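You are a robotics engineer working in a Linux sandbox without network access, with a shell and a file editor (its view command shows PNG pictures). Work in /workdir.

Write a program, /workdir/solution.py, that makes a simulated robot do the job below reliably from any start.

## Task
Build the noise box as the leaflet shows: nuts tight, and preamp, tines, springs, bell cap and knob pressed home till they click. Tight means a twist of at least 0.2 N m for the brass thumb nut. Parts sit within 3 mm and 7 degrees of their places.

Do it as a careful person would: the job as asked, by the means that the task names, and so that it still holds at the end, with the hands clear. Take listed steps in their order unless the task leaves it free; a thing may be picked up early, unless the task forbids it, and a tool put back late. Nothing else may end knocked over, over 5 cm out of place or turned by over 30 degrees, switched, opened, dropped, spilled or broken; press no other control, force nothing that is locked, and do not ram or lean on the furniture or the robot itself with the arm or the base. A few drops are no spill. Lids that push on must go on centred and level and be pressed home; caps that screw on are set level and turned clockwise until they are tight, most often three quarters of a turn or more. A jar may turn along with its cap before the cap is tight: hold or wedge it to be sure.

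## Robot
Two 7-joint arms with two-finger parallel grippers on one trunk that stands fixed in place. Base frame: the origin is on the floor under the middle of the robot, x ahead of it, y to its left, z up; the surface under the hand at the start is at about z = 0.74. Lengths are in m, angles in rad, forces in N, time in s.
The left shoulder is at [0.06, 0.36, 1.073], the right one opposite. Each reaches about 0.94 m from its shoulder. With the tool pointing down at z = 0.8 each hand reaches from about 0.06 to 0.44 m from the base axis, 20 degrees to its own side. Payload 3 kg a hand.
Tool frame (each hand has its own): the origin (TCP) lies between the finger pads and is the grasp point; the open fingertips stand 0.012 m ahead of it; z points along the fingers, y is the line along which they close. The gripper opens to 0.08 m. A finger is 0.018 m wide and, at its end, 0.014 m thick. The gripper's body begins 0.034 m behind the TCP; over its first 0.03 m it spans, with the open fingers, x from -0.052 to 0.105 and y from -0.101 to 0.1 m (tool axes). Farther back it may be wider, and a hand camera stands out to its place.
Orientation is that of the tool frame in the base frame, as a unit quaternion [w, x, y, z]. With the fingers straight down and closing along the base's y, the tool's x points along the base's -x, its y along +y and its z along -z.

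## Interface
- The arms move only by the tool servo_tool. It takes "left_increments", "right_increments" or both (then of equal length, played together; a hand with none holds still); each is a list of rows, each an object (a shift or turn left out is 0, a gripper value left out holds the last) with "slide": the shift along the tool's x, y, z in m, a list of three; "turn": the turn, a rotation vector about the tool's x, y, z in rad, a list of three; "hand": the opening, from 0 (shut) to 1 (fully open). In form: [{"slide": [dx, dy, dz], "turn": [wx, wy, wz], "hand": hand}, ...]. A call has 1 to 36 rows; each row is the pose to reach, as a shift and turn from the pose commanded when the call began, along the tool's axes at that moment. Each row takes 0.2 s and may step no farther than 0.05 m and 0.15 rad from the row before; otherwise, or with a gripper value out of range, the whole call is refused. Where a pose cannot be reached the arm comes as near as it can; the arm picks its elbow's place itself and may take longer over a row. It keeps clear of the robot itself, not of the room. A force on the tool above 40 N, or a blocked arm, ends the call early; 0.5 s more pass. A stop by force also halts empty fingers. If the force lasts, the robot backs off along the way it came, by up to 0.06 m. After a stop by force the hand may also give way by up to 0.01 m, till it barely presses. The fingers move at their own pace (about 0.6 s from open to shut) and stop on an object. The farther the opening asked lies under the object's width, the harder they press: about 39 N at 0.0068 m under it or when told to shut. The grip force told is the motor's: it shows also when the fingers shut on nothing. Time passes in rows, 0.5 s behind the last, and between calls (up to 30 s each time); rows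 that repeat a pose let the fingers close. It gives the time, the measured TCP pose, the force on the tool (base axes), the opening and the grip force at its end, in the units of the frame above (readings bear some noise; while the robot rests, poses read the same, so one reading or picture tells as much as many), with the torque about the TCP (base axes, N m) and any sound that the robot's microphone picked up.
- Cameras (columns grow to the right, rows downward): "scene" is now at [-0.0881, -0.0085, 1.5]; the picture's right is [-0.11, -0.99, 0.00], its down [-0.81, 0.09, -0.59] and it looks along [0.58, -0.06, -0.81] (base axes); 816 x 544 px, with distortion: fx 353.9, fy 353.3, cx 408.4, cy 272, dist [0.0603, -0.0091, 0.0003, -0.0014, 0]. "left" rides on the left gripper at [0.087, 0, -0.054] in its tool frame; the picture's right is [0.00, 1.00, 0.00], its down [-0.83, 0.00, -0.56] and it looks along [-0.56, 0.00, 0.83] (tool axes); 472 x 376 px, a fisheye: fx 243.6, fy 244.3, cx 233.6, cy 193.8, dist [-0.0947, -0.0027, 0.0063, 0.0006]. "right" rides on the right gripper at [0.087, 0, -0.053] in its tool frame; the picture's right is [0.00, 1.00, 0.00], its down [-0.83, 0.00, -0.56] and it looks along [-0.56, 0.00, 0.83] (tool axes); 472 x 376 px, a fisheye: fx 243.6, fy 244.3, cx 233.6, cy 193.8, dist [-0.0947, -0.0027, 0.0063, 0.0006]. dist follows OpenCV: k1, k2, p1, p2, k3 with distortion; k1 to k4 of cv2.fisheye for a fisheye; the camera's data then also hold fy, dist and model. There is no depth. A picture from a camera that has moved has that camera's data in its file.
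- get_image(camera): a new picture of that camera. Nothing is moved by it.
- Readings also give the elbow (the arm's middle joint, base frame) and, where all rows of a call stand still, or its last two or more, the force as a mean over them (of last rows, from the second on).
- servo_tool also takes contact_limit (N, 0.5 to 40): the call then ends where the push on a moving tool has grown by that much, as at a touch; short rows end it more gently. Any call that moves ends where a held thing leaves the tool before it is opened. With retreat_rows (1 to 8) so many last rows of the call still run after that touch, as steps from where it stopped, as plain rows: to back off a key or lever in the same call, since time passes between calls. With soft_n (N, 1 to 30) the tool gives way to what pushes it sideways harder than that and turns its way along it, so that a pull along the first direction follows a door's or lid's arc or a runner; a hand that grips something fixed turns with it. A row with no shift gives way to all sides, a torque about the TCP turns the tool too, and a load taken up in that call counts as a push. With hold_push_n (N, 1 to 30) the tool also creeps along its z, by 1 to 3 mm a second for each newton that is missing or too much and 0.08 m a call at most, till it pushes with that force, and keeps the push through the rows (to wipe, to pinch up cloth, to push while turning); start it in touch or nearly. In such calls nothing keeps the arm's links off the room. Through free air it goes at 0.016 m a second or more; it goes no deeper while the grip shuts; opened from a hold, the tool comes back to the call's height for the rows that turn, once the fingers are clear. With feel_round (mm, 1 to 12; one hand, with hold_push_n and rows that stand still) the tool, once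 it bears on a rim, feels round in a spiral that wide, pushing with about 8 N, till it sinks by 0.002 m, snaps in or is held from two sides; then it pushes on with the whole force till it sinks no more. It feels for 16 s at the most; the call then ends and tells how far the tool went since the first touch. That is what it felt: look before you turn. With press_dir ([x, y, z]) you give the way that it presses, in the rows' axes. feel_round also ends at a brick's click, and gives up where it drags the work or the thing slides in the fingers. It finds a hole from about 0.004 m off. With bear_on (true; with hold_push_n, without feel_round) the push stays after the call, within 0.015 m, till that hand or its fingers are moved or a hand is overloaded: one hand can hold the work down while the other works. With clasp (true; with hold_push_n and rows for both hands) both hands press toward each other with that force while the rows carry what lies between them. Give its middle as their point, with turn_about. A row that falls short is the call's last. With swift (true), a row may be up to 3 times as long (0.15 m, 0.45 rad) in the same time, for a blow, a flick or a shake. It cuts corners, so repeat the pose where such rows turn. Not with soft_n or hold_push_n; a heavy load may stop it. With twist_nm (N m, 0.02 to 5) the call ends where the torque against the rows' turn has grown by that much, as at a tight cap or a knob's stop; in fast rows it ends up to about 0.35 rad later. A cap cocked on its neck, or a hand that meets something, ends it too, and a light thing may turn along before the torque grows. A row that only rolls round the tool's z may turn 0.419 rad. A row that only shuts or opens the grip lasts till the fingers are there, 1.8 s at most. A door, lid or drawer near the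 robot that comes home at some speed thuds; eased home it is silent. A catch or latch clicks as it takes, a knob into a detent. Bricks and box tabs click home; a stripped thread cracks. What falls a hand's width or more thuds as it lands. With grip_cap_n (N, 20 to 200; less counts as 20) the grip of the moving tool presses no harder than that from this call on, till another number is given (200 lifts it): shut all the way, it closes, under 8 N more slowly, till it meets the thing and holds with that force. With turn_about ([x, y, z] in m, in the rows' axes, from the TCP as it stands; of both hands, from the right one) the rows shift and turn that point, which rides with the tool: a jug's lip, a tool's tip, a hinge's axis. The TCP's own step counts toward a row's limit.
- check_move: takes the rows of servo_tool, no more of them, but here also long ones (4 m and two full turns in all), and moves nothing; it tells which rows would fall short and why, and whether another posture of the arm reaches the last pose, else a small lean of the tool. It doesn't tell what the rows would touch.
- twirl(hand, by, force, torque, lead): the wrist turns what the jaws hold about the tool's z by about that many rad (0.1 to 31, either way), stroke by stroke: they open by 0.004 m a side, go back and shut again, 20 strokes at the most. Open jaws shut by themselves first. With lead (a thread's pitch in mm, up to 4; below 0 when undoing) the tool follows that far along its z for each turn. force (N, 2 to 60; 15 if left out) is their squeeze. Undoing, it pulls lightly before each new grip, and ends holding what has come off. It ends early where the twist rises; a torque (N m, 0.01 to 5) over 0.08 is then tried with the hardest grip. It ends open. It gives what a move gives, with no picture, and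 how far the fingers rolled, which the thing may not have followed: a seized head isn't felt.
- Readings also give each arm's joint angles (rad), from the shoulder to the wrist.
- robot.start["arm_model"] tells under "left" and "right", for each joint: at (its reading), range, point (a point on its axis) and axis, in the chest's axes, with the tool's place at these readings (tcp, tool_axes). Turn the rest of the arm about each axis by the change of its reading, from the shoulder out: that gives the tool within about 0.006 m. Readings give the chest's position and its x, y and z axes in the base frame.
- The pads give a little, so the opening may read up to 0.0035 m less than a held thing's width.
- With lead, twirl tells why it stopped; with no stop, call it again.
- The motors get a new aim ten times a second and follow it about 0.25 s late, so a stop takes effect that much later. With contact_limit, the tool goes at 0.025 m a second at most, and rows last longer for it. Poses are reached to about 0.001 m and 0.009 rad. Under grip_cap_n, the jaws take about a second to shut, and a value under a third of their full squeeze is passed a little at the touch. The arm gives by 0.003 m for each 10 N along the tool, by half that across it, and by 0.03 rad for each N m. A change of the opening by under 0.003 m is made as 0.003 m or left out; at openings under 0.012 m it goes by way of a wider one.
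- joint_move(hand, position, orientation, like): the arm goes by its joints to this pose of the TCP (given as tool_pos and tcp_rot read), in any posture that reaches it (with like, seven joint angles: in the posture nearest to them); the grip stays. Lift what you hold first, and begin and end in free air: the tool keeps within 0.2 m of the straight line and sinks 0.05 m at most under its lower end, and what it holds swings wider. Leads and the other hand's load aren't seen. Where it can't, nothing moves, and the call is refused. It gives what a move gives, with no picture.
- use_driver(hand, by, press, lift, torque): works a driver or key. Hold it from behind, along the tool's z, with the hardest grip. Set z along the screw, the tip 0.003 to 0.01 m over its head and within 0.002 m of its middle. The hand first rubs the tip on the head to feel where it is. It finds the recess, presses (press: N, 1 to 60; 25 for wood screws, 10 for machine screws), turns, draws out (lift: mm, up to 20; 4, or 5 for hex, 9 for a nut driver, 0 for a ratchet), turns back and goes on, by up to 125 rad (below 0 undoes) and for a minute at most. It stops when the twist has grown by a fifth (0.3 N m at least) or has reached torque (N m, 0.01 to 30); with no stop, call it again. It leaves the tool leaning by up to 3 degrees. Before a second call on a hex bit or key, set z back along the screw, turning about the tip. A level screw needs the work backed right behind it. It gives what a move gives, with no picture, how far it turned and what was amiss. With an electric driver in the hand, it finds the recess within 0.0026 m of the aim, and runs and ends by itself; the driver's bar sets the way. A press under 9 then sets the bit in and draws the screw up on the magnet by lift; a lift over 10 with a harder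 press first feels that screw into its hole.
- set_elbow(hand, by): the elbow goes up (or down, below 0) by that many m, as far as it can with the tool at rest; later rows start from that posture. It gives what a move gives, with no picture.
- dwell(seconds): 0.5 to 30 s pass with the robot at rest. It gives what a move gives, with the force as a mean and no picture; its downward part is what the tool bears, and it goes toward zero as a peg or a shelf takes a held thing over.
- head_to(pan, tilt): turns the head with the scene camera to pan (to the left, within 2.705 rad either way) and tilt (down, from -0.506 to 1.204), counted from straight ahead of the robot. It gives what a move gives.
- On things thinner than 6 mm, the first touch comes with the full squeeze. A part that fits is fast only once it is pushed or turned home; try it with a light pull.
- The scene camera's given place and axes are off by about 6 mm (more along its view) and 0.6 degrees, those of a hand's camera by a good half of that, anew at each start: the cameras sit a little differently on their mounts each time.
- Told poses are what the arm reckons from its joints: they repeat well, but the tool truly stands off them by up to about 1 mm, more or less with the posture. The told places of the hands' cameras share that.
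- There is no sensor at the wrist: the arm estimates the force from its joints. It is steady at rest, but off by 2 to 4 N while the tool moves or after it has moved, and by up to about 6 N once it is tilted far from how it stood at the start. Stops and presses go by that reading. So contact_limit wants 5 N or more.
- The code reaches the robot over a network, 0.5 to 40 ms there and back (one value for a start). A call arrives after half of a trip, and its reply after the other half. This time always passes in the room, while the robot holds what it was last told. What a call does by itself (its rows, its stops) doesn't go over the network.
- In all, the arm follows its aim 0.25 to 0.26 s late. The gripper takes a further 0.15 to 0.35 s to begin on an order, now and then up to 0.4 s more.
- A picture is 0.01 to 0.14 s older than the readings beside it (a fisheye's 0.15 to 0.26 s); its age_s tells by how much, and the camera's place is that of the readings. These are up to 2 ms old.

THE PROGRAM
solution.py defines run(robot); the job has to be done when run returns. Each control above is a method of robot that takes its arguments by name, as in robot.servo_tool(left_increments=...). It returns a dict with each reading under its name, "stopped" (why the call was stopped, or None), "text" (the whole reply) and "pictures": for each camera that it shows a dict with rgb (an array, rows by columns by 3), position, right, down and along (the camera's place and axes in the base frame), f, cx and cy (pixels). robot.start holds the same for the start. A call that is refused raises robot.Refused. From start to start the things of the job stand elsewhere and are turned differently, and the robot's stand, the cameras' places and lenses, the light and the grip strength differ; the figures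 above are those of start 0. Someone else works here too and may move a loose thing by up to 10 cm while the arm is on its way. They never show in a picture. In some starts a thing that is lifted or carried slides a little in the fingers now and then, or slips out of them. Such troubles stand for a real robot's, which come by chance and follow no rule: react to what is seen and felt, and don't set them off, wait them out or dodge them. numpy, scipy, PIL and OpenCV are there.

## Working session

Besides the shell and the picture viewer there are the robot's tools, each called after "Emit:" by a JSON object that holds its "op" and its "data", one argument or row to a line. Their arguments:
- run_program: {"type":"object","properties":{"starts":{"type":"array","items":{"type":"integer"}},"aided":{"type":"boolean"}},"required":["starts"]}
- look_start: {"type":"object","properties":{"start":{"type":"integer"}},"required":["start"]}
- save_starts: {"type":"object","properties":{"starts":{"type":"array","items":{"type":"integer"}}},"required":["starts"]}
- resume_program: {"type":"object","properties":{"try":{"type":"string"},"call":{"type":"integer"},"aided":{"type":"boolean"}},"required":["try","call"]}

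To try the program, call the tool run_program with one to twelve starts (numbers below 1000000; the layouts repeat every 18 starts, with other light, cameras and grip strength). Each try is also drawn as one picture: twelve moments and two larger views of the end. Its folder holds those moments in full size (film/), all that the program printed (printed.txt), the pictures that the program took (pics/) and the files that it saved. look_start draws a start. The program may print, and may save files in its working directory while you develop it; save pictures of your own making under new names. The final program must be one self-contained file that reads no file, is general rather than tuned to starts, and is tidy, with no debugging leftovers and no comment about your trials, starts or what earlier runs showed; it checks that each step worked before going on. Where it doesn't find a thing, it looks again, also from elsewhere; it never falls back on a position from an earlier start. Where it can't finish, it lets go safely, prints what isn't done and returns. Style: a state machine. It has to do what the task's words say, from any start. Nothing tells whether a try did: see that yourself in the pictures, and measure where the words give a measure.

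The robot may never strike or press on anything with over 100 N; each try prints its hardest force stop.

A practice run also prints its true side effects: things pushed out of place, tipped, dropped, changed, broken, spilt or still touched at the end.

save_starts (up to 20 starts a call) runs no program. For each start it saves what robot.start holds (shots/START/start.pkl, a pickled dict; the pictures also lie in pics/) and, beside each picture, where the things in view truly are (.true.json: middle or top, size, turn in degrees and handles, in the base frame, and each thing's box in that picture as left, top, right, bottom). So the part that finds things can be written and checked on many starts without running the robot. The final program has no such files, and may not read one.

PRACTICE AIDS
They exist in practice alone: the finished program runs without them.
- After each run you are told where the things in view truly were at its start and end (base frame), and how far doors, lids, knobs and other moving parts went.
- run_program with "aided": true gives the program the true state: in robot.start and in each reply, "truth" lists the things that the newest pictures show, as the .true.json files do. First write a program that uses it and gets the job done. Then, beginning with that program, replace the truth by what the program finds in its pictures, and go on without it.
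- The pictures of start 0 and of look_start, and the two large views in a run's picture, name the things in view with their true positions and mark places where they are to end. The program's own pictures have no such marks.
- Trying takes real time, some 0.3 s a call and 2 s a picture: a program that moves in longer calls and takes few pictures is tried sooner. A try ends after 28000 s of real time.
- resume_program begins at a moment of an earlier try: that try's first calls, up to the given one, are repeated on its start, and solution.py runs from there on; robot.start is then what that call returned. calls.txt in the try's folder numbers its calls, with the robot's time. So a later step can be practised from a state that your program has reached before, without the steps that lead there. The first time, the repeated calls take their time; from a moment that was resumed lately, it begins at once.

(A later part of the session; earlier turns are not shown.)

View /workdir/tmp/a.png

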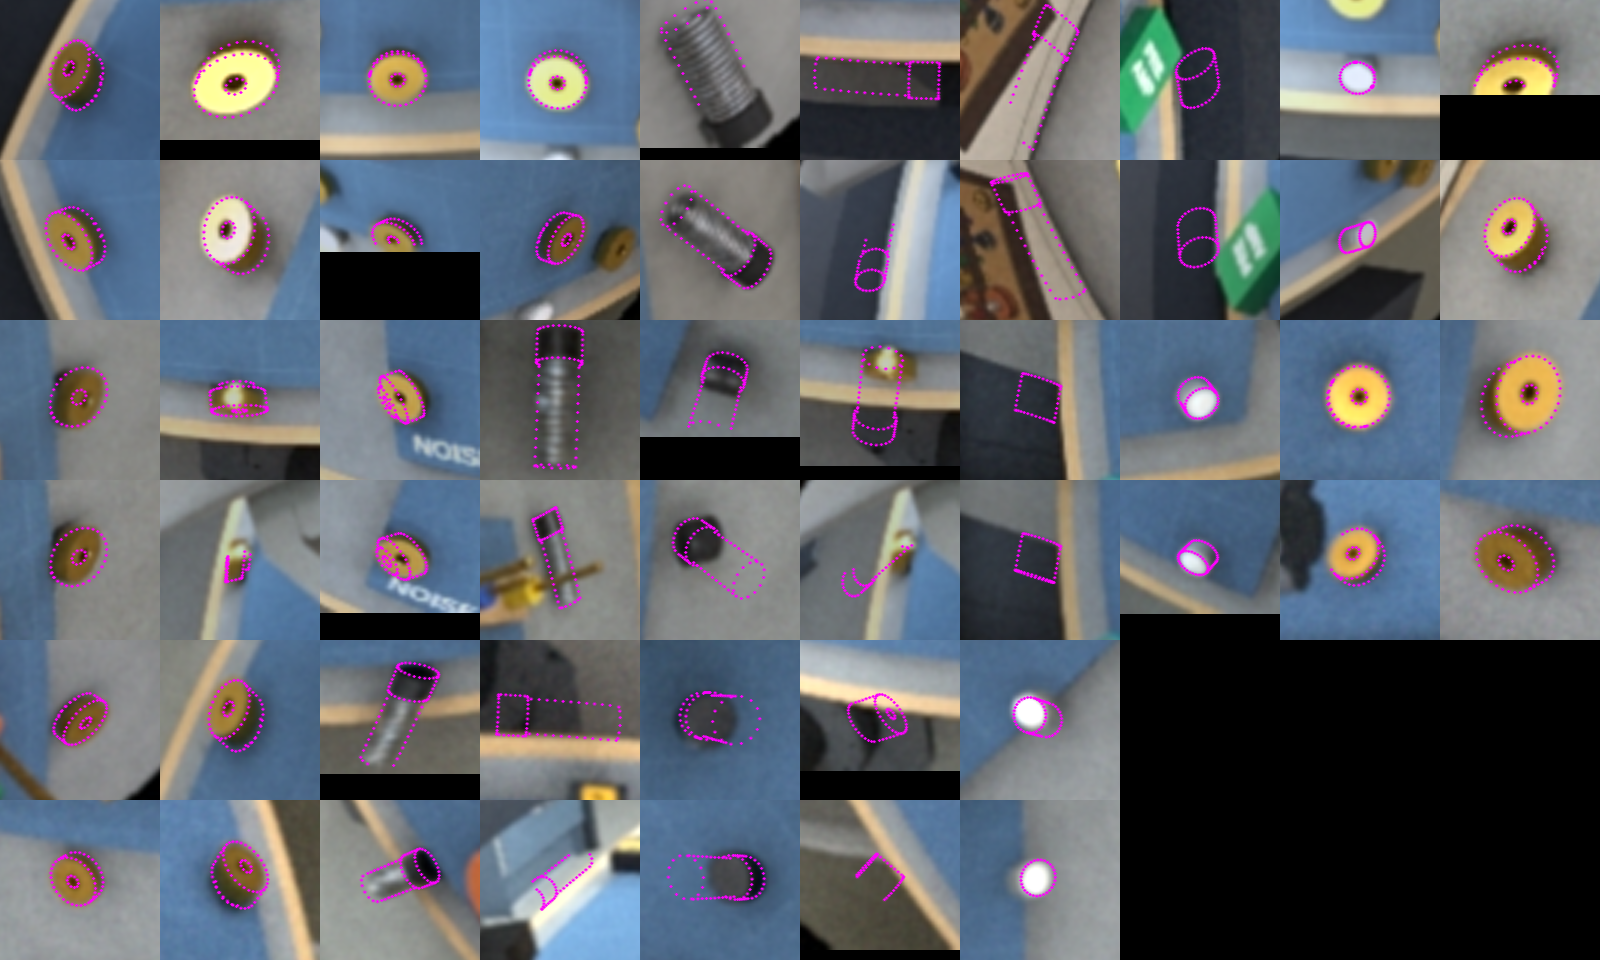

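```bash
cd /workdir && ls -la . dev dev/src && wc -l dev/src/*.py
```

```text
.:
total 72
drwxr-xr-x  8 agent agent  4096 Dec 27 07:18 .
drwxr-xr-x 22 root  root   4096 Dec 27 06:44 ..
drwxr-xr-x  3 agent agent  4096 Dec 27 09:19 dev
drwxr-xr-x  2 agent agent  4096 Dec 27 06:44 pics
drwxr-xr-x 39 agent agent  4096 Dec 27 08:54 runs
drwxr-xr-x 20 agent agent  4096 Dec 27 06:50 shots
-rw-r--r--  1 agent agent 36549 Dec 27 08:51 solution.py
drwxr-xr-x  3 agent agent  4096 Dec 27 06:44 start0
drwxr-xr-x  2 agent agent  4096 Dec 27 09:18 tmp

dev:
total 136
drwxr-xr-x 3 agent agent 4096 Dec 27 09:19 .
drwxr-xr-x 8 agent agent 4096 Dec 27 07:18 ..
-rw-r--r-- 1 agent agent 2772 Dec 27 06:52 base.py
-rwxr-xr-x 1 agent agent  113 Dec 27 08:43 build.sh
-rw-r--r-- 1 agent agent 4049 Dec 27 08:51 d1.py
-rw-r--r-- 1 agent agent 1913 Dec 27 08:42 fake.py
-rw-r--r-- 1 agent agent 3551 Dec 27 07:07 kin.py
-rw-r--r-- 1 agent agent 3373 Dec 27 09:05 lib.py
-rw-r--r-- 1 agent agent 5722 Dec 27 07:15 meas.py
-rw-r--r-- 1 agent agent 3350 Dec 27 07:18 mv.py
drwxr-xr-x 2 agent agent 4096 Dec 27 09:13 src
-rw-r--r-- 1 agent agent 1726 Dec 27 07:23 start0.py
-rw-r--r-- 1 agent agent 1056 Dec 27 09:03 t_cal.py
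-rw-r--r-- 1 agent agent 1382 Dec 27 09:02 t_cal2.py
-rw-r--r-- 1 agent agent 2221 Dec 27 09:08 t_col.py
-rw-r--r-- 1 agent agent  970 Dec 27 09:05 t_face.py
-rw-r--r-- 1 agent agent 1177 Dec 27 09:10 t_leaf.py
-rw-r--r-- 1 agent agent  810 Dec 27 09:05 t_look.py
-rw-r--r-- 1 agent agent  531 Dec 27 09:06 t_mos.py
-rw-r--r-- 1 agent agent  545 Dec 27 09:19 t_show.py
-rw-r--r-- 1 agent agent 1745 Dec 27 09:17 t_surv.py
-rw-r--r-- 1 agent agent 1176 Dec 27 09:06 t_text.py
-rw-r--r-- 1 agent agent 1284 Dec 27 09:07 t_wb.py
-rw-r--r-- 1 agent agent 1150 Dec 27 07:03 tools.py
-rw-r--r-- 1 agent agent  530 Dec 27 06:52 x1.py
-rw-r--r-- 1 agent agent 1579 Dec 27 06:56 x2.py
-rw-r--r-- 1 agent agent 1982 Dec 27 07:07 x3.py
-rw-r--r-- 1 agent agent 2401 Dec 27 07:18 x4.py
-rw-r--r-- 1 agent agent 2088 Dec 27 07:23 x5.py
-rw-r--r-- 1 agent agent 1375 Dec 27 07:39 x6.py
-rw-r--r-- 1 agent agent 1786 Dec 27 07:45 x7.py
-rw-r--r-- 1 agent agent  774 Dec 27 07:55 x8.py
-rw-r--r-- 1 agent agent 3976 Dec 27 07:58 x9.py

dev/src:
total 76
drwxr-xr-x 2 agent agent  4096 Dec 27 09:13 .
drwxr-xr-x 3 agent agent  4096 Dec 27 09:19 ..
-rw-r--r-- 1 agent agent  2634 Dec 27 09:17 00_head.py
-rw-r--r-- 1 agent agent  5167 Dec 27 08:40 10_kin.py
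-rw-r--r-- 1 agent agent 11193 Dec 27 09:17 20_shapes.py
-rw-r--r-- 1 agent agent  6021 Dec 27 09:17 30_view.py
-rw-r--r-- 1 agent agent  5117 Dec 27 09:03 40_fit.py
-rw-r--r-- 1 agent agent  3150 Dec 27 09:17 42_search.py
-rw-r--r-- 1 agent agent  4241 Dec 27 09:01 50_terrain.py
-rw-r--r-- 1 agent agent  8113 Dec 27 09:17 55_survey.py
-rw-r--r-- 1 agent agent  7129 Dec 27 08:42 60_arm.py
  109 dev/src/00_head.py
   96 dev/src/10_kin.py
  255 dev/src/20_shapes.py
  130 dev/src/30_view.py
   91 dev/src/40_fit.py
   50 dev/src/42_search.py
   88 dev/src/50_terrain.py
  156 dev/src/55_survey.py
  145 dev/src/60_arm.py
 1120 total
```

```bash
cd /workdir && cat dev/src/00_head.py dev/src/10_kin.py dev/src/20_shapes.py
```

```text
"""Builds the noise box of the leaflet with two arms and their hand cameras.

Parts are found by colour, measured by fitting their outlines to pictures, and fitted one after
the other by a state machine (Builder). Lengths are in metres, except that shapes are given in
millimetres. Poses are 4 x 4 matrices; most functions take whole stacks of them.
"""
import copy
import math
from dataclasses import dataclass, field
from enum import Enum, auto

import cv2
import numpy as np
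from scipy.spatial.transform import Rotation

MM = 1e-3
DEG = math.pi / 180
X, Y, Z = np.eye(3)
DOWN = np.diag([-1.0, 1.0, -1.0, 1.0])
DICE = np.random.default_rng(0)


class Trouble(Exception):
    """A step did not go as planned."""


# ------------------------------------------------------------------------------------- geometry

def dot(a, b):
    return np.einsum("...k,...k->...", a, b)


def unit(v):
    return v / np.maximum(gap(v, 0), 1e-12)[..., None]


def rotation(v):
    v = np.asarray(v, float)
    return Rotation.from_rotvec(v.reshape(-1, 3)).as_matrix().reshape(v.shape + (3,))


def rotation_vector(R):
    return Rotation.from_matrix(R).as_rotvec()


def nearest_rotation(M):
    u, _, vt = np.linalg.svd(M)
    return u @ vt


def pose(R, p):
    R, p = np.asarray(R, float), np.asarray(p, float)
    T = np.zeros(np.broadcast_shapes(R.shape[:-2], p.shape[:-1]) + (4, 4))
    T[..., :3, :3], T[..., :3, 3], T[..., 3, 3] = R, p, 1
    return T


def shift(p):
    return pose(np.eye(3), p)


def along(axis, distance):
    return shift(np.multiply.outer(distance, axis))


def turn(axis, angle):
    return pose(rotation(np.multiply.outer(angle, axis)), np.zeros(3))


def inverse(T):
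    R = T[..., :3, :3].swapaxes(-1, -2)
    return pose(R, -(R @ T[..., :3, 3:])[..., 0])


def apply(T, points):
    return points @ T[..., :3, :3].swapaxes(-1, -2) + T[..., None, :3, 3]


def place(T):
    return T[..., :3, 3]


def tilt(T):
    """The angle between a pose's z axis and the vertical."""
    return np.arccos(np.clip(T[..., 2, 2], -1, 1))


def heading(T):
    return np.arctan2(T[..., 1, 0], T[..., 0, 0])


def gap(a, b):
    apart = np.asarray(a) - b
    return np.sqrt(dot(apart, apart))


def grid(*values):
    """Every combination of the values, as one flat array for each."""
    return [g.ravel() for g in np.meshgrid(*values, indexing="ij")]


def span(low, high, step):
    return np.linspace(low, high, max(2, math.ceil(abs(high - low) / step) + 1))


def tool_down(yaw, pitch=0.0):
    """Fingers down, turned by yaw, and leaning by pitch so that the camera rises."""
    return turn(Z, yaw) @ turn(Y, pitch) @ DOWN


# ----------------------------------------------------------------------------------- kinematics

class Kinematics:
    """Forward and inverse kinematics of one arm, and balls that cover its links."""

    COLUMN, UPPER, FOREARM, WRIST, HAND = np.s_[:4], np.s_[4:7], np.s_[7:9], np.s_[9:12], np.s_[12:]
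    RADII = MM * np.array([95, 80, 75, 110, 80, 80, 105, 75, 80, 85, 70, 55, 45, 45, 35, 35])
    HAND_BALLS = MM * np.array([[0, 0, -130], [0, 70, -65], [0, -70, -65], [88, 0, -62], [0, 0, -10]])

    def __init__(self, start, side):
        model = start["arm_model"][side]
        chest, axes = np.array(start["chest position"]), np.array(start["chest axes"]).T
        self.at = np.array(model["at"])
        self.low, self.high = np.array(model["range"]).T
        self.points = np.array(model["point"]) @ axes.T + chest
        self.axes = unit(np.array(model["axis"]) @ axes.T)
        self.tool = pose(nearest_rotation(axes @ np.array(model["tool_axes"]).T),
                         axes @ model["tcp"] + chest)
        self.shoulder = self.points[1]
        self.rest = np.array([0.0, 0.2, 0.0, 2.0, 0.0, 0.9, (self.low[6] + self.high[6]) / 2])
        self.skew = np.array([np.cross(np.eye(3), axis) for axis in self.axes])

    def forward(self, q):
        """The tool's pose, with every joint's point and axis."""
        R, t = np.tile(np.eye(3), (len(q), 1, 1)), np.zeros((len(q), 3))
        points, axes = [], []
        for point, axis, K, angle in zip(self.points, self.axes, self.skew, (q - self.at).T):
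            points.append(R @ point + t)
            axes.append(R @ axis)
            angle = angle[:, None, None]
            R = R @ (np.eye(3) + np.sin(angle) * K + (1 - np.cos(angle)) * (K @ K))
            t = points[-1] - R @ point
        return pose(R, t) @ self.tool, np.stack(points, 1), np.stack(axes, 1)

    def balls(self, q):
        tool, points, _ = self.forward(q)
        shoulder, upper, elbow, wrist, flange = (points[:, k] for k in (1, 2, 3, 5, 6))
        links = [shoulder - drop * Z for drop in (0.3, 0.2, 0.1, 0.0)]
        links += [(shoulder + upper) / 2, upper, elbow, (2 * elbow + wrist) / 3,
                  (elbow + 2 * wrist) / 3, wrist, flange]
        return np.concatenate([np.stack(links, 1), apply(tool, self.HAND_BALLS)], 1)

    def room(self, balls, others):
        """The least gap that the arm leaves to itself and to the other arm's balls."""
        def between(mine, theirs, centres):
            apart = gap(balls[:, mine, None], centres[:, None, theirs])
            return (apart - self.RADII[mine, None] - self.RADII[theirs]).min((1, 2))

        return np.minimum.reduce([between(np.s_[9:], np.s_[:5], balls),
                                  between(self.HAND, np.s_[5:9], balls),
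                                  between(np.s_[4:], np.s_[:], others)])

    def strain(self, q):
        """How awkward postures are, and the gradient of that."""
        weight = np.array([0.0, 0.0, 0.25, 0.0, 0.1, 0.0, 0.03])
        low = self.low + [0.4, 0.3, 0.4, 1.0, 0.4, 0.4, 0.7]
        high = self.high - [0.4, 0.3, 0.4, 0.25, 0.4, 0.3, 0.7]
        over = np.maximum(q - high, 0) - np.maximum(low - q, 0)
        steep = np.array([6.0, 8.0, 6.0, 14.0, 6.0, 8.0, 4.0])
        off = q - self.rest
        return (weight * off ** 2 + steep * over ** 2).sum(1), 2 * (weight * off + steep * over)

    def solve(self, goals, q, relax=True, steps=26):
        """Postures near the seeds q for the goals, and whether each reaches its goal."""
        low, high = self.low + [0.1, 0.1, 0.1, 0.6, 0.1, 0.1, 0.12], self.high - 0.05
        for step in range(steps + 1):
            tool, points, axes = self.forward(q)
            twist = rotation_vector(goals[..., :3, :3] @ tool[:, :3, :3].swapaxes(1, 2))
            error = np.hstack([place(goals) - place(tool), 0.3 * twist])
            if step == steps:
                break
            J = np.concatenate([np.cross(axes, place(tool)[:, None] - points), 0.3 * axes], 2)
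            pull = np.zeros_like(q)
            if relax and step < steps - 5:
                pull = np.clip(-0.12 * self.strain(q)[1], -0.2, 0.2)
            error -= np.einsum("njk,nj->nk", J, pull)
            damped = J.swapaxes(1, 2) @ J + 2e-4 * np.eye(6)
            move = pull + (J @ np.linalg.solve(damped, error[..., None]))[..., 0]
            move /= np.maximum(1, np.abs(move).max(1) / 0.5)[:, None]
            q = np.clip(q + move, low, high)
        return q, np.linalg.norm(error, axis=1) < MM

    def seeds(self, goals, swivel):
        """Rough postures for the goals, with the elbow swung aside by swivel."""
        q = np.tile(self.rest, (len(goals), 1))
        reach = place(goals @ along(Z, -0.2)) - self.shoulder
        q[:, 0] = np.arctan2(reach[:, 1], reach[:, 0]) * np.sign(self.axes[0, 2]) - swivel
        q[:, 1] += 0.5 * abs(swivel)
        q[:, 2] = swivel
        tool, _, axes = self.forward(q)
        have, want = tool[:, :3, 1], goals[:, :3, 1]
        roll = np.arctan2((want * np.cross(axes[:, 6], have)).sum(1), (want * have).sum(1))
        q[:, 6] = np.clip(q[:, 6] + roll, self.low[6], self.high[6])
        return q


# --------------------------------------------------------------------------------------- shapes

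COMPASS = np.array([[math.cos(angle), math.sin(angle), rise]
                    for angle in np.arange(0.1, math.tau, math.tau / 16) for rise in (-3, -0.2, 0.2, 3)])


@dataclass
class Solid:
    """An upright box or cylinder in a shape's frame. Its sizes are given in millimetres."""

    half: tuple
    low: float
    high: float
    at: tuple = (0, 0)
    round: bool = False

    def __post_init__(self):
        self.centre = MM * np.array([*self.at, (self.low + self.high) / 2])
        self.size = MM * np.array([*self.half, (self.high - self.low) / 2])

    def depth(self, points):
        """How deep the points lie inside; negative outside."""
        off = np.abs(points - self.centre)
        if self.round:
            return np.minimum(self.size[0] - np.hypot(off[..., 0], off[..., 1]),
                              self.size[2] - off[..., 2])
        return (self.size - off).min(-1)

    def rim(self, step):
        """Points round the upright faces, and the outward direction at each."""
        if self.round:
            angle = np.linspace(0, math.tau, max(10, round(math.tau * self.size[0] / step)), False)
            out = np.stack([np.cos(angle), np.sin(angle), 0 * angle], 1)
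            return self.centre * [1, 1, 0] + self.size[0] * out, out
        points, normals = [], []
        for out in (X, Y, -X, -Y):
            side = np.cross(Z, out)
            length = abs(side @ self.size)
            count = max(3, round(2 * length / step))
            run = np.linspace(-length, length, 2 * count + 1)[1::2]
            points.append(self.centre * [1, 1, 0] + out * self.size + np.outer(run, side))
            normals.append(np.tile(out, (count, 1)))
        return np.vstack(points), np.vstack(normals)

    def skin(self, step):
        x, y, z = grid(span(-self.size[0], self.size[0], step),
                       span(-self.size[1], self.size[1], step), [-self.size[2], self.size[2]])
        ends = np.stack([x, y, z], 1) + self.centre
        rim = self.rim(step)[0]
        walls = [rim + z * Z for z in span(self.low * MM, self.high * MM, step)]
        return np.vstack([ends[self.depth(ends) > -1e-6]] + walls)


def cylinder(radius, low, high, at=(0, 0)):
    return Solid((radius, radius), low, high, at, True)


class Shape:
    """Solids for clearance and sight, and sample points on the edges that show in pictures."""

    def __init__(self, solids, step, colours=()):
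        self.solids, self.step, self.colours = solids, step * MM, colours
        self.cloud = np.vstack([solid.skin(1.4 * MM) for solid in solids])
        self.hull = np.vstack([solid.skin(4 * MM) for solid in solids])
        self.centre = (self.cloud.min(0) + self.cloud.max(0)) / 2
        self.radius = gap(self.cloud, self.centre).max()
        self.tips = self.hull[np.unique((self.hull @ COMPASS.T).argmax(0))]
        self.sharp, self.limbs = np.zeros((0, 17)), np.zeros((0, 6))

    def add(self, *columns):
        """Edge samples: point, tangent, way out, the two faces that meet, colour and shade."""
        count = len(columns[0])
        block = np.hstack([np.broadcast_to(np.atleast_1d(c), (count, np.atleast_1d(c).shape[-1]))
                           for c in columns])
        self.sharp = np.vstack([self.sharp, block])

    def outline(self, solid, colour=-1, top=True, bottom=True, step=None):
        """Adds the edges and limbs of a solid."""
        step = step * MM if step else self.step
        rim, out = solid.rim(step)
        for shown, height, face in ((top, solid.high, Z), (bottom, solid.low, -Z)):
            if shown:
                self.add(rim + height * MM * Z, np.cross(Z, out), out + face, out, face, colour, 0)
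        heights = span(solid.low * MM, solid.high * MM, step / 2)[1:-1:2]
        for height in heights:
            if solid.round:
                limbs = [[*solid.centre[:2], height, solid.size[0], side, colour] for side in (-1, 1)]
                self.limbs = np.vstack([self.limbs, limbs])
            else:
                out = np.array([X + Y, X - Y, Y - X, -X - Y])
                corners = solid.centre * [1, 1, 0] + out * solid.size + height * Z
                self.add(corners, Z, out, out * X, out * Y, colour, 0)
        return self

    def mark(self, solid, shade=0, face=Z, colour=-1, step=None):
        """Adds the rim of a hole or patch; shade is 1 if it is lighter inside and -1 if darker."""
        rim, out = solid.rim(step * MM if step else self.step)
        self.add(rim + solid.high * MM * Z, np.cross(Z, out), out, face, face, colour, shade)
        return self

    def sketch(self):
        """A copy with only some of the painted edge samples, for quick comparisons."""
        sketch = copy.copy(self)
        sharp, limbs = self.sharp[self.sharp[:, 15] >= 0], self.limbs[self.limbs[:, 5] >= 0]
        stride = 1 + 2 * ((len(sharp) + len(limbs)) // 150)
        sketch.sharp, sketch.limbs = sharp[::stride], limbs[::stride]
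        return sketch

    def edges(self, eye):
        """For each eye: points, ways across the edges, which show, and which are outline."""
        point, tangent, out, first, second = (self.sharp[:, k:k + 3] for k in range(0, 15, 3))
        sight = unit(eye[:, None] - point)
        facing = [dot(sight, face) > 0.03 for face in (first, second)]
        across = unit(np.cross(tangent, sight))
        across *= np.sign(dot(across, out))[..., None]
        centre, radius, side = self.limbs[:, :3], self.limbs[:, 3:4], self.limbs[:, 4:5]
        toward = (eye[:, None] - centre) * [1, 1, 0]
        cosine = np.minimum(radius / (gap(toward, 0)[..., None] + 1e-9), 1)
        toward = unit(toward)
        aside = cosine * toward + side * np.sqrt(1 - cosine ** 2) * np.cross(Z, toward)
        seen = cosine[..., 0] < 0.5
        return (np.concatenate([point + 0 * sight, centre + radius * aside], 1),
                np.concatenate([across, aside], 1),
                np.concatenate([facing[0] | facing[1], seen], 1),
                np.concatenate([(facing[0] ^ facing[1]) | (self.sharp[:, 16] != 0), seen], 1))

    @property
    def paints(self):
        return np.concatenate([self.sharp[:, 15], self.limbs[:, 5]]).astype(int)

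    @property
    def shades(self):
        return np.concatenate([self.sharp[:, 16], 0 * self.limbs[:, 5]])

    def depth(self, points):
        return np.max([solid.depth(points) for solid in self.solids], 0)


@dataclass(eq=False)
class Body:
    shape: Shape
    pose: np.ndarray

    @property
    def centre(self):
        return apply(self.pose, self.shape.centre[None])[0]

    @property
    def frame(self):
        return self.pose @ shift(self.shape.centre)


STUDS = [(-103, -53), (-103, 53), (103, -53), (103, 53)]
PEGS = [(-48, 48), (0, 48), (48, 48)]
HOLES = [(-65 + 26 * k, 10) for k in range(6)]
POST, SHAFT = (-42, -38), (48, -40)
PREAMP_FRAME, PUCK_FRAME, BATTERY_FRAME = (-58, 0), (0, 8), (58, 14)
FLOOR, RIM, DECK = 10.0, 40.0, 45.0
TINES = {"red": 115, "orange": 105, "yellow": 95, "green": 85, "blue": 75, "purple": 65}


def case_shape():
    """The case: x to the right, y away from the robot, z up from its underside."""
    outside = Solid((118, 68), 0, RIM)
    frames = [(Solid((18.4, 25.3), FLOOR, 15, PREAMP_FRAME), Solid((15.6, 22.7), FLOOR, 15, PREAMP_FRAME)),
              (cylinder(22.4, FLOOR, 15, PUCK_FRAME), cylinder(18.6, FLOOR, 15, PUCK_FRAME)),
              (Solid((29.1, 16.4), FLOOR, 15, BATTERY_FRAME), Solid((26.1, 13.7), FLOOR, 15, BATTERY_FRAME))]
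    pins = [cylinder(2.8, RIM, 62, at) for at in STUDS] + [cylinder(2.9, 46, 56, SHAFT)]
    walls = [Solid((118, 4), 0, RIM, (0, y)) for y in (-64, 64)]
    walls += [Solid((4, 68), 0, RIM, (x, 0)) for x in (-114, 114)]
    walls += [Solid((7.5, 7.5), 0, RIM, at) for at in STUDS]
    shape = Shape([Solid((118, 68), 0, FLOOR), cylinder(11, FLOOR, 38, SHAFT), cylinder(4.7, 38, 46, SHAFT)]
                  + walls + pins + [outer for outer, _ in frames], 12, ("walnut",))
    shape.outline(outside, 0)
    for outer, inner in frames:
        shape.mark(outer, 1, step=7).mark(inner, -1, step=7)
    for pin in pins:
        shape.outline(pin, bottom=False, step=3)
    return shape


def board_shape():
    """The soundboard in the axes of the case, z up from its top face."""
    plate, bridge = Solid((118, 68), -5, 0), Solid((80, 9), 0, 18, (0, 10))
    post = [cylinder(6, 0, 24, POST), cylinder(2.8, 24, 37, POST)]
    pegs = [cylinder(3, 1.5, 11.5, at) for at in PEGS]
    washers = [cylinder(9.5, 0, 1.5, at) for at in PEGS]
    shape = Shape([plate, bridge] + post + pegs + washers, 12, ("wood", "walnut"))
    shape.outline(plate, 0, bottom=False).outline(bridge, 1, step=9)
    shape.outline(post[0], step=5).outline(post[1], bottom=False, step=4)
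    for washer in washers:
        shape.mark(washer, step=5)
    for x, y in HOLES:
        shape.mark(cylinder(2.9, 0, 18, (x, y)), -1).mark(cylinder(4.8, -1, 0, (x, -5.5)))
    return shape


def nut_shape():
    disc, boss = cylinder(12.5, 4, 14), cylinder(8, 0, 4)
    shape = Shape([disc, boss], 2.5, ("brass",)).outline(disc, 0).outline(boss, top=False, step=3)
    return shape.mark(cylinder(3.1, 0, 14), -1).mark(cylinder(3.1, -1, 0), -1, -Z)


def plain_shape(radius, height, colour):
    """A knob or cap: closed on top, with a bore underneath."""
    body = cylinder(radius, 0, height)
    return Shape([body], radius / 5, (colour,)).outline(body, 0).mark(cylinder(3, -1, 0), -1, -Z)


def bell_shape():
    body = cylinder(23.9, 0, 18)
    return Shape([body], 4, ("copper",)).outline(body, 0).mark(cylinder(3.4, 0, 18), -1, step=1.5)


def puck_shape():
    body = cylinder(18, 0, 24)
    shape = Shape([body], 3.5, ("teal",)).outline(body, 0)
    return shape.mark(cylinder(14.8, 0, 24), step=5).mark(cylinder(9.3, 0, 24), 1)


def battery_shape():
    body = Solid((23.8, 13), 0, 17)
    return Shape([body], 4, ("black", "yellow")).outline(body, 0).mark(Solid((21.5, 7.3), 0, 17), 1, colour=1)


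def preamp_shape():
    body = Solid((15, 22), 0, 19)
    return Shape([body], 4, ("green",)).outline(body, 0)


def spring_shape():
    base, coil = cylinder(10, 0, 14), cylinder(8.7, 14, 59)
    shape = Shape([base, coil], 2.5, ("black", "steel"))
    return shape.outline(base, 0).outline(coil, 1, bottom=False, step=4)


def tine_shape(colour):
    foot, collar, rod = cylinder(2.5, 0, 15), cylinder(7.5, 15, 40), cylinder(2.5, 40, TINES[colour])
    shape = Shape([foot, collar, rod], 2.5, (colour, "brass")).outline(collar, 0)
    return shape.outline(rod, 1, bottom=False, step=5).outline(foot, top=False, bottom=False, step=4)



def rack_shape():
    body = Solid((115, 15), 0, 18)
    return Shape([body], 10, ("wood",)).outline(body, 0)


def leaflet_shape():
    """The sheet, y up along it from its foot and z out of its face, with its darkest drawing."""
    sheet = Solid((212, 152), -3, 0, (0, 152))
    shape = Shape([sheet, Solid((212, 152), 0, 8, (0, 152))], 16, ("paper", "wood"))
    shape.solids = [sheet]
    return shape.outline(sheet, 0, bottom=False).mark(Solid((60, 34), -1, 0, (100, 47)), -1, colour=1, step=9)
```

```bash
cd /workdir && cat dev/src/30_view.py dev/src/40_fit.py dev/src/42_search.py
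```

```text
# ------------------------------------------------------------------------------------- pictures

EYE = MM * np.array([87.0, 0.0, -54.0])
MAT_BLUE = np.array([80, 110, 143], np.float32)
ANY_HUE = (-90, 400)
PAINTS = {  # ranges of hue, saturation and value in a balanced picture
    "mat": ((203, 218), (0.3, 0.62), (50, 400)),
    "wood": ((25, 40), (0.16, 0.54), (105, 400)),
    "walnut": ((-15, 27), (0.13, 0.6), (25, 175)),
    "brass": ((34, 62), (0.38, 1.1), (35, 400)),
    "copper": ((8, 28), (0.45, 1.1), (35, 400)),
    "teal": ((171, 199), (0.27, 1.1), (35, 400)),
    "red": ((-14, 13), (0.48, 1.1), (45, 400)),
    "orange": ((15, 29), (0.53, 1.1), (60, 400)),
    "yellow": ((38, 62), (0.5, 1.1), (100, 400)),
    "green": ((85, 169), (0.3, 1.1), (35, 400)),
    "blue": ((219, 246), (0.3, 1.1), (50, 400)),
    "purple": ((252, 312), (0.24, 1.1), (45, 400)),
    "black": (ANY_HUE, (-0.1, 1.1), (-20, 72)),
    "steel": (ANY_HUE, (-0.1, 0.27), (55, 400)),
    "white": (ANY_HUE, (-0.1, 0.24), (165, 900)),
    "paper": (ANY_HUE, (-0.1, 0.2), (110, 900)),
}


def finger_corners(opening):
    """Boxes round the parts of the two fingers, as corners in the tool frame."""
    inner = opening / 2 / MM
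    sections = [(12, 9, inner, inner + 14), (-7, 9, inner, inner + 14),
                (-22, 10.5, inner + 3, inner + 27), (-34, 10.5, inner + 3, inner + 27)]
    rings = [MM * np.array([[x, y, z] for x in (-half, half) for y in (near, far)])
             for z, half, near, far in sections]
    return [np.vstack(pair) * [1, side, 1] for pair in zip(rings, rings[1:]) for side in (-1, 1)]


class Mount:
    """How a camera truly sits, as seen from where it is said to sit, and its colour gains."""

    def __init__(self):
        self.offset, self.gain = np.eye(4), np.ones(3, np.float32)


class View:
    """One picture with its camera model and the mask of the pixels that show the room."""

    def __init__(self, picture, mount, tool=None, opening=0.0):
        axes = np.array([picture["right"], picture["down"], picture["along"]]).T
        self.told, self.mount, self.tool = pose(nearest_rotation(axes), picture["position"]), mount, tool
        self.focal = np.array([picture["f"], picture.get("fy", picture["f"])])
        self.middle = np.array([picture["cx"], picture["cy"]])
        self.dist, self.fisheye = picture["dist"], picture["model"] == "fisheye"
        self.image = cv2.GaussianBlur(np.asarray(picture["rgb"], np.float32), (0, 0), 0.6)
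        self.mask = np.ones(self.image.shape[:2], np.float32)
        if tool is not None:
            self.mask_gripper(opening)
        self.balance()

    @property
    def pose(self):
        return self.told @ self.mount.offset

    def mask_gripper(self, opening):
        v, u = np.indices(self.mask.shape)
        off = np.stack([u, v], -1) - self.middle
        self.mask[np.linalg.norm(off / self.focal, axis=-1) > 0.92] = 0
        edge = self.project(apply(self.tool, MM * np.array([[22, y, -33] for y in span(-105, 105, 10)])))
        self.mask[v > np.interp(u, *edge[np.argsort(edge[:, 0])].T) - 6] = 0
        for corners in finger_corners(opening):
            outline = cv2.convexHull(self.project(apply(self.tool, corners)).round().astype(np.int32))
            cv2.fillConvexPoly(self.mask, outline, 0)
        self.mask = cv2.erode(self.mask, np.ones((5, 5)), borderValue=0)

    def balance(self):
        """Evens out light and colour cast by the blue of the mat."""
        red, green, blue = np.moveaxis(self.image, -1, 0)
        on_mat = (self.mask > 0) & (blue > 1.35 * red) & (blue > 1.12 * green) & (blue > 45)
        if on_mat.mean() > 0.02:
            self.mount.gain = MAT_BLUE / np.median(self.image[on_mat], 0)
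        self.image *= self.mount.gain

    def layers(self, pixels, paints, blur):
        """At the pixels: the blurred picture, and likewise the mask and two paints' likeness."""
        size = np.array(self.mask.shape[::-1])
        flat = pixels.reshape(-1, 2)[::7]
        low = np.clip(flat.min(0) - 3 * blur - 4, 0, size - 8).astype(int)
        high = np.clip(flat.max(0) + 3 * blur + 5, low + 8, size).astype(int)
        window = np.s_[low[1]:high[1], low[0]:high[0]]
        image = self.image[window]
        planes = cv2.merge([self.mask[window], likeness(image, paints[0]), likeness(image, paints[-1])])
        return [sample(cv2.GaussianBlur(layer, (0, 0), blur), pixels - low) for layer in (image, planes)]

    def pixels(self, points):
        """Pixels of points that are given in the camera's frame."""
        x, y, z = np.moveaxis(points, -1, 0)
        k = self.dist
        if self.fisheye:
            r = np.hypot(x, y) + 1e-9
            angle = np.arctan2(r, z)
            s = angle * angle
            scale = angle * (1 + s * (k[0] + s * (k[1] + s * (k[2] + s * k[3])))) / r
            u, v = x * scale, y * scale
        else:
            x, y = (np.clip(c / np.maximum(z, MM), -1.6, 1.6) for c in (x, y))
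            s = x * x + y * y
            scale = 1 + s * (k[0] + s * (k[1] + s * k[4]))
            u = x * scale + 2 * k[2] * x * y + k[3] * (s + 2 * x * x)
            v = y * scale + 2 * k[3] * x * y + k[2] * (s + 2 * y * y)
        return np.stack([u, v], -1) * self.focal + self.middle

    def project(self, points):
        return self.pixels(apply(inverse(self.pose), points))

    def shows(self, points):
        return sample(self.mask, self.project(points)[None])[0] > 0.99


def likeness(image, paint):
    """For each pixel, how well it matches a paint, from 0 to 1."""
    hue, saturation, value = cv2.split(cv2.cvtColor(image, cv2.COLOR_RGB2HSV))
    hue[hue > 320] -= 360
    match = 0.5
    for plane, (low, high), softness in zip((hue, saturation, value), PAINTS[paint], (6, 0.12, 30)):
        match = np.minimum(match, np.minimum(plane - low, high - plane) / softness)
    return np.maximum(match + 0.5, 0)


def sample(image, pixels, method=cv2.INTER_LINEAR):
    return cv2.remap(image, pixels.astype(np.float32), None, method)


# -------------------------------------------------------------------------------------- fitting

def displacement(x):
    return pose(rotation(x[..., 3:]), x[..., :3])


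def leeway(shifts, turns):
    """Standard deviations of a pose, from millimetres and degrees."""
    return np.concatenate([MM * np.ones(3) * shifts, DEG * np.ones(3) * turns])


def hidden(points, eye, body, depth):
    """Which points lie behind the body, as seen from the eye."""
    sight = unit(eye - points)
    nearest = ((body.centre - points) * sight).sum(1)
    near = gap(points + np.maximum(nearest, 0)[:, None] * sight, body.centre) < body.shape.radius + 2 * MM
    steps = np.arange(-1, 1, 1.5 * MM / body.shape.radius) * body.shape.radius
    steps = np.maximum(nearest[near, None] + steps, 1.5 * MM)
    rays = points[near, None] + sight[near, None] * steps[..., None]
    near[near] = body.shape.depth(apply(inverse(body.pose), rays)).max(1) > depth
    return near


def edge_samples(body, view, others):
    """The edge samples that a view shows: points, ways across and shades in the body's frame."""
    eye = place(view.pose)
    points, across, shown, _ = (a[0] for a in body.shape.edges(apply(inverse(body.pose), eye[None])))
    seen = apply(body.pose, points)
    shown &= view.shows(seen)
    for blocker in [body] + [other for other in others if other is not body]:
        shown[shown] = ~hidden(seen[shown], eye, blocker, 0.3 * MM if blocker is body else -1.2 * MM)
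    return points[shown], across[shown], body.shape.shades[shown]


def find_edges(view, pixels, normals, shades, reach):
    """How far along each normal the picture has an edge, and how clear it is from 0 to 1."""
    offsets = np.arange(-reach - 1.25, reach + 1.3, 0.5)
    line = pixels[:, None] + normals[:, None] * offsets[:, None]
    beside = normals[:, None, ::-1] * [1, -1]
    profile = sum(sample(view.image, line + side * beside, cv2.INTER_CUBIC) for side in (-0.9, 0, 0.9)) / 3
    change = profile[:, :-3] - profile[:, 3:]
    strength = np.where(shades[:, None] == 0, gap(change, 0), shades[:, None] * change.sum(-1) / 1.7)
    before, here, after = strength[:, :-2], strength[:, 1:-1], strength[:, 2:]
    offsets = offsets[1:-4] + 0.75
    merit = np.where((here >= before) & (here >= after), np.sqrt(np.maximum(here, 0)), 0)
    best = np.arange(len(pixels)), (merit * np.exp(-0.6 * (offsets / reach) ** 2)).argmax(1)
    fine = 0.25 * (before - after)[best] / np.minimum((before - 2 * here + after)[best], -1e-3)
    return offsets[best[1]] + np.clip(fine, -0.5, 0.5), merit[best] ** 4 / (merit[best] ** 4 + 150)


def refine(body, views, spread, frame=None, others=(), reaches=(3, 2, 1.5, 1.5), calibrate=False):
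    """Moves a body till its edges lie on those in the views; returns the share that was found.

    The body may stray from its pose by about spread, along and about the axes of frame. Each of
    several views has a little play; with calibrate their common mount is fitted as well.
    """
    frame = body.frame if frame is None else frame
    rest, mount = inverse(frame) @ body.pose, views[0].mount
    cameras = [view.told if calibrate else view.pose for view in views]
    play = leeway(0.3, 0.1) if len(views) > 1 else leeway(0.001, 0.001)
    spread = np.array([spread, leeway(4, 0.25) if calibrate else leeway(0.001, 0.001)] + [play] * len(views))
    x, share = np.zeros_like(spread), 0.0
    nudges = 1e-5 * np.vstack([np.zeros(12), np.eye(12)])
    for number, reach in enumerate(reaches):
        if number % 3 == 0:
            samples = [edge_samples(body, view, others) for view in views]
        rows = []
        for k, (view, camera, (points, across, shades)) in enumerate(zip(views, cameras, samples), 2):
            if len(points):
                eyes = camera @ displacement(x[1] + x[k] + nudges[:, 6:])
                relative = inverse(eyes) @ frame @ displacement(x[0] + nudges[:, :6]) @ rest
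                pixels = view.pixels(apply(relative, points))
                normals = unit(view.pixels(apply(relative[0], points + 0.1 * MM * across)) - pixels[0])
                slopes = ((pixels[1:] - pixels[0]) * normals).sum(-1).T / 1e-5
                J = np.zeros((len(points), *x.shape))
                J[:, 0], J[:, 1], J[:, k] = slopes[:, :6], slopes[:, 6:], slopes[:, 6:]
                rows.append((J.reshape(len(J), -1), *find_edges(view, pixels[0], normals, shades, reach)))
        if not rows:
            return 0.0
        J, miss, weight = (np.concatenate(column) for column in zip(*rows))
        stiffness, step = spread.ravel() ** -2.0, np.zeros(x.size)
        for _ in range(5):
            trust = 2 * weight / (1 + ((miss - J @ step) / (0.3 * reach)) ** 2) / max(1.0, reach / 2) ** 2
            step = np.linalg.solve(J.T * trust @ J + np.diag(stiffness), J.T * trust @ miss - stiffness * x.ravel())
        x += step.reshape(x.shape)
        share = np.sum(weight * (np.abs(miss - J @ step) < 0.8)) / max(len(miss), 25)
        body.pose = frame @ displacement(x[0]) @ rest
        if calibrate:
            mount.offset = displacement(x[1])
    return share

def resemblance(shape, poses, views, width):
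    """How well each pose explains the views, from contrast and colour on both sides of its edges."""
    total, count, paints = 0.0, 1e-6, shape.paints + 1
    for view in views:
        relative = (inverse(view.pose) @ poses).astype(np.float32)
        points, across, shown, outline = shape.edges(place(inverse(relative)).astype(np.float32))
        blur = 0.4 * width * view.focal[0] / np.median(gap(apply(relative, shape.centre[None]), 0))
        sides = np.concatenate([points - width * across, points + width * across], 1)
        image, planes = view.layers(view.pixels(apply(relative, sides)), shape.colours, blur)
        (inner, outer), (inside, outside) = np.split(image, 2, 1), np.split(planes, 2, 1)
        contrast = gap(inner, outer)
        paint = (inside - 0.7 * outside)[:, np.arange(len(paints)), paints]
        weight = shown * np.where(outline, 1.0, 0.4)
        seen = weight * inside[..., 0] * outside[..., 0]
        total += (seen * (contrast / (contrast + 35) + outline * paint)).sum(1)
        count += np.maximum(seen.sum(1), 0.6 * weight.sum(1))
    return total / count


def climb(shape, poses, views, width, freedom, oddness):
    """Improves the likeliest of many poses by ever smaller random steps; best first."""
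    sketch, middle = shape.sketch(), shift(shape.centre)
    merit = resemblance(sketch, poses, views, width) - oddness(poses)
    for keep, scale in ((24, 1.0), (16, 0.75), (10, 0.55), (6, 0.4), (4, 0.25)):
        poses = poses[np.argsort(-merit)[:keep]]
        steps = DICE.normal(size=(len(poses), 240 // keep, 6)) * freedom * scale
        steps *= DICE.random(steps.shape) < 0.6
        steps[:, 0] = 0
        trials = (poses[:, None] @ middle @ displacement(steps) @ inverse(middle)).reshape(-1, 4, 4)
        merit = resemblance(sketch, trials, views, max(width * scale, 1.3 * MM)) - oddness(trials)
        best = merit.reshape(len(poses), -1).argmax(1) + np.arange(len(poses)) * steps.shape[1]
        poses, merit = trials[best], merit[best]
    return poses[np.argsort(-merit)]


def upright_print(body, views, lines, shade):
    """How much better the lettering on a body's top reads as it is than turned half round."""
    sheet, top = np.zeros((96, 176), np.float32), body.shape.cloud[:, 2].max()
    for text, left, right, low, high in lines:
        ink = cv2.putText(np.zeros((90, 600), np.uint8), text, (10, 60), cv2.FONT_HERSHEY_SIMPLEX, 1.5, 255, 7)
        x, y, w, h = cv2.boundingRect(ink)
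        box = sheet[round(48 - 4 * high):round(48 - 4 * low), round(88 + 4 * left):round(88 + 4 * right)]
        box[:] = cv2.resize(ink[y:y + h, x:x + w], box.shape[::-1], interpolation=cv2.INTER_AREA)
    sheet = cv2.GaussianBlur(sheet, (0, 0), 2.5)
    pattern = shade * (sheet - sheet[::-1, ::-1]).ravel()
    y, x = grid(47.5 - np.arange(96), np.arange(176) - 87.5)
    points = apply(body.pose, np.stack([x * MM / 4, y * MM / 4, top + 0 * x], 1))
    return sum(sample(view.image, view.project(points)[None])[0, :, 0] @ pattern / np.abs(pattern).sum()
               for view in views if view.shows(points[pattern != 0]).all())
```

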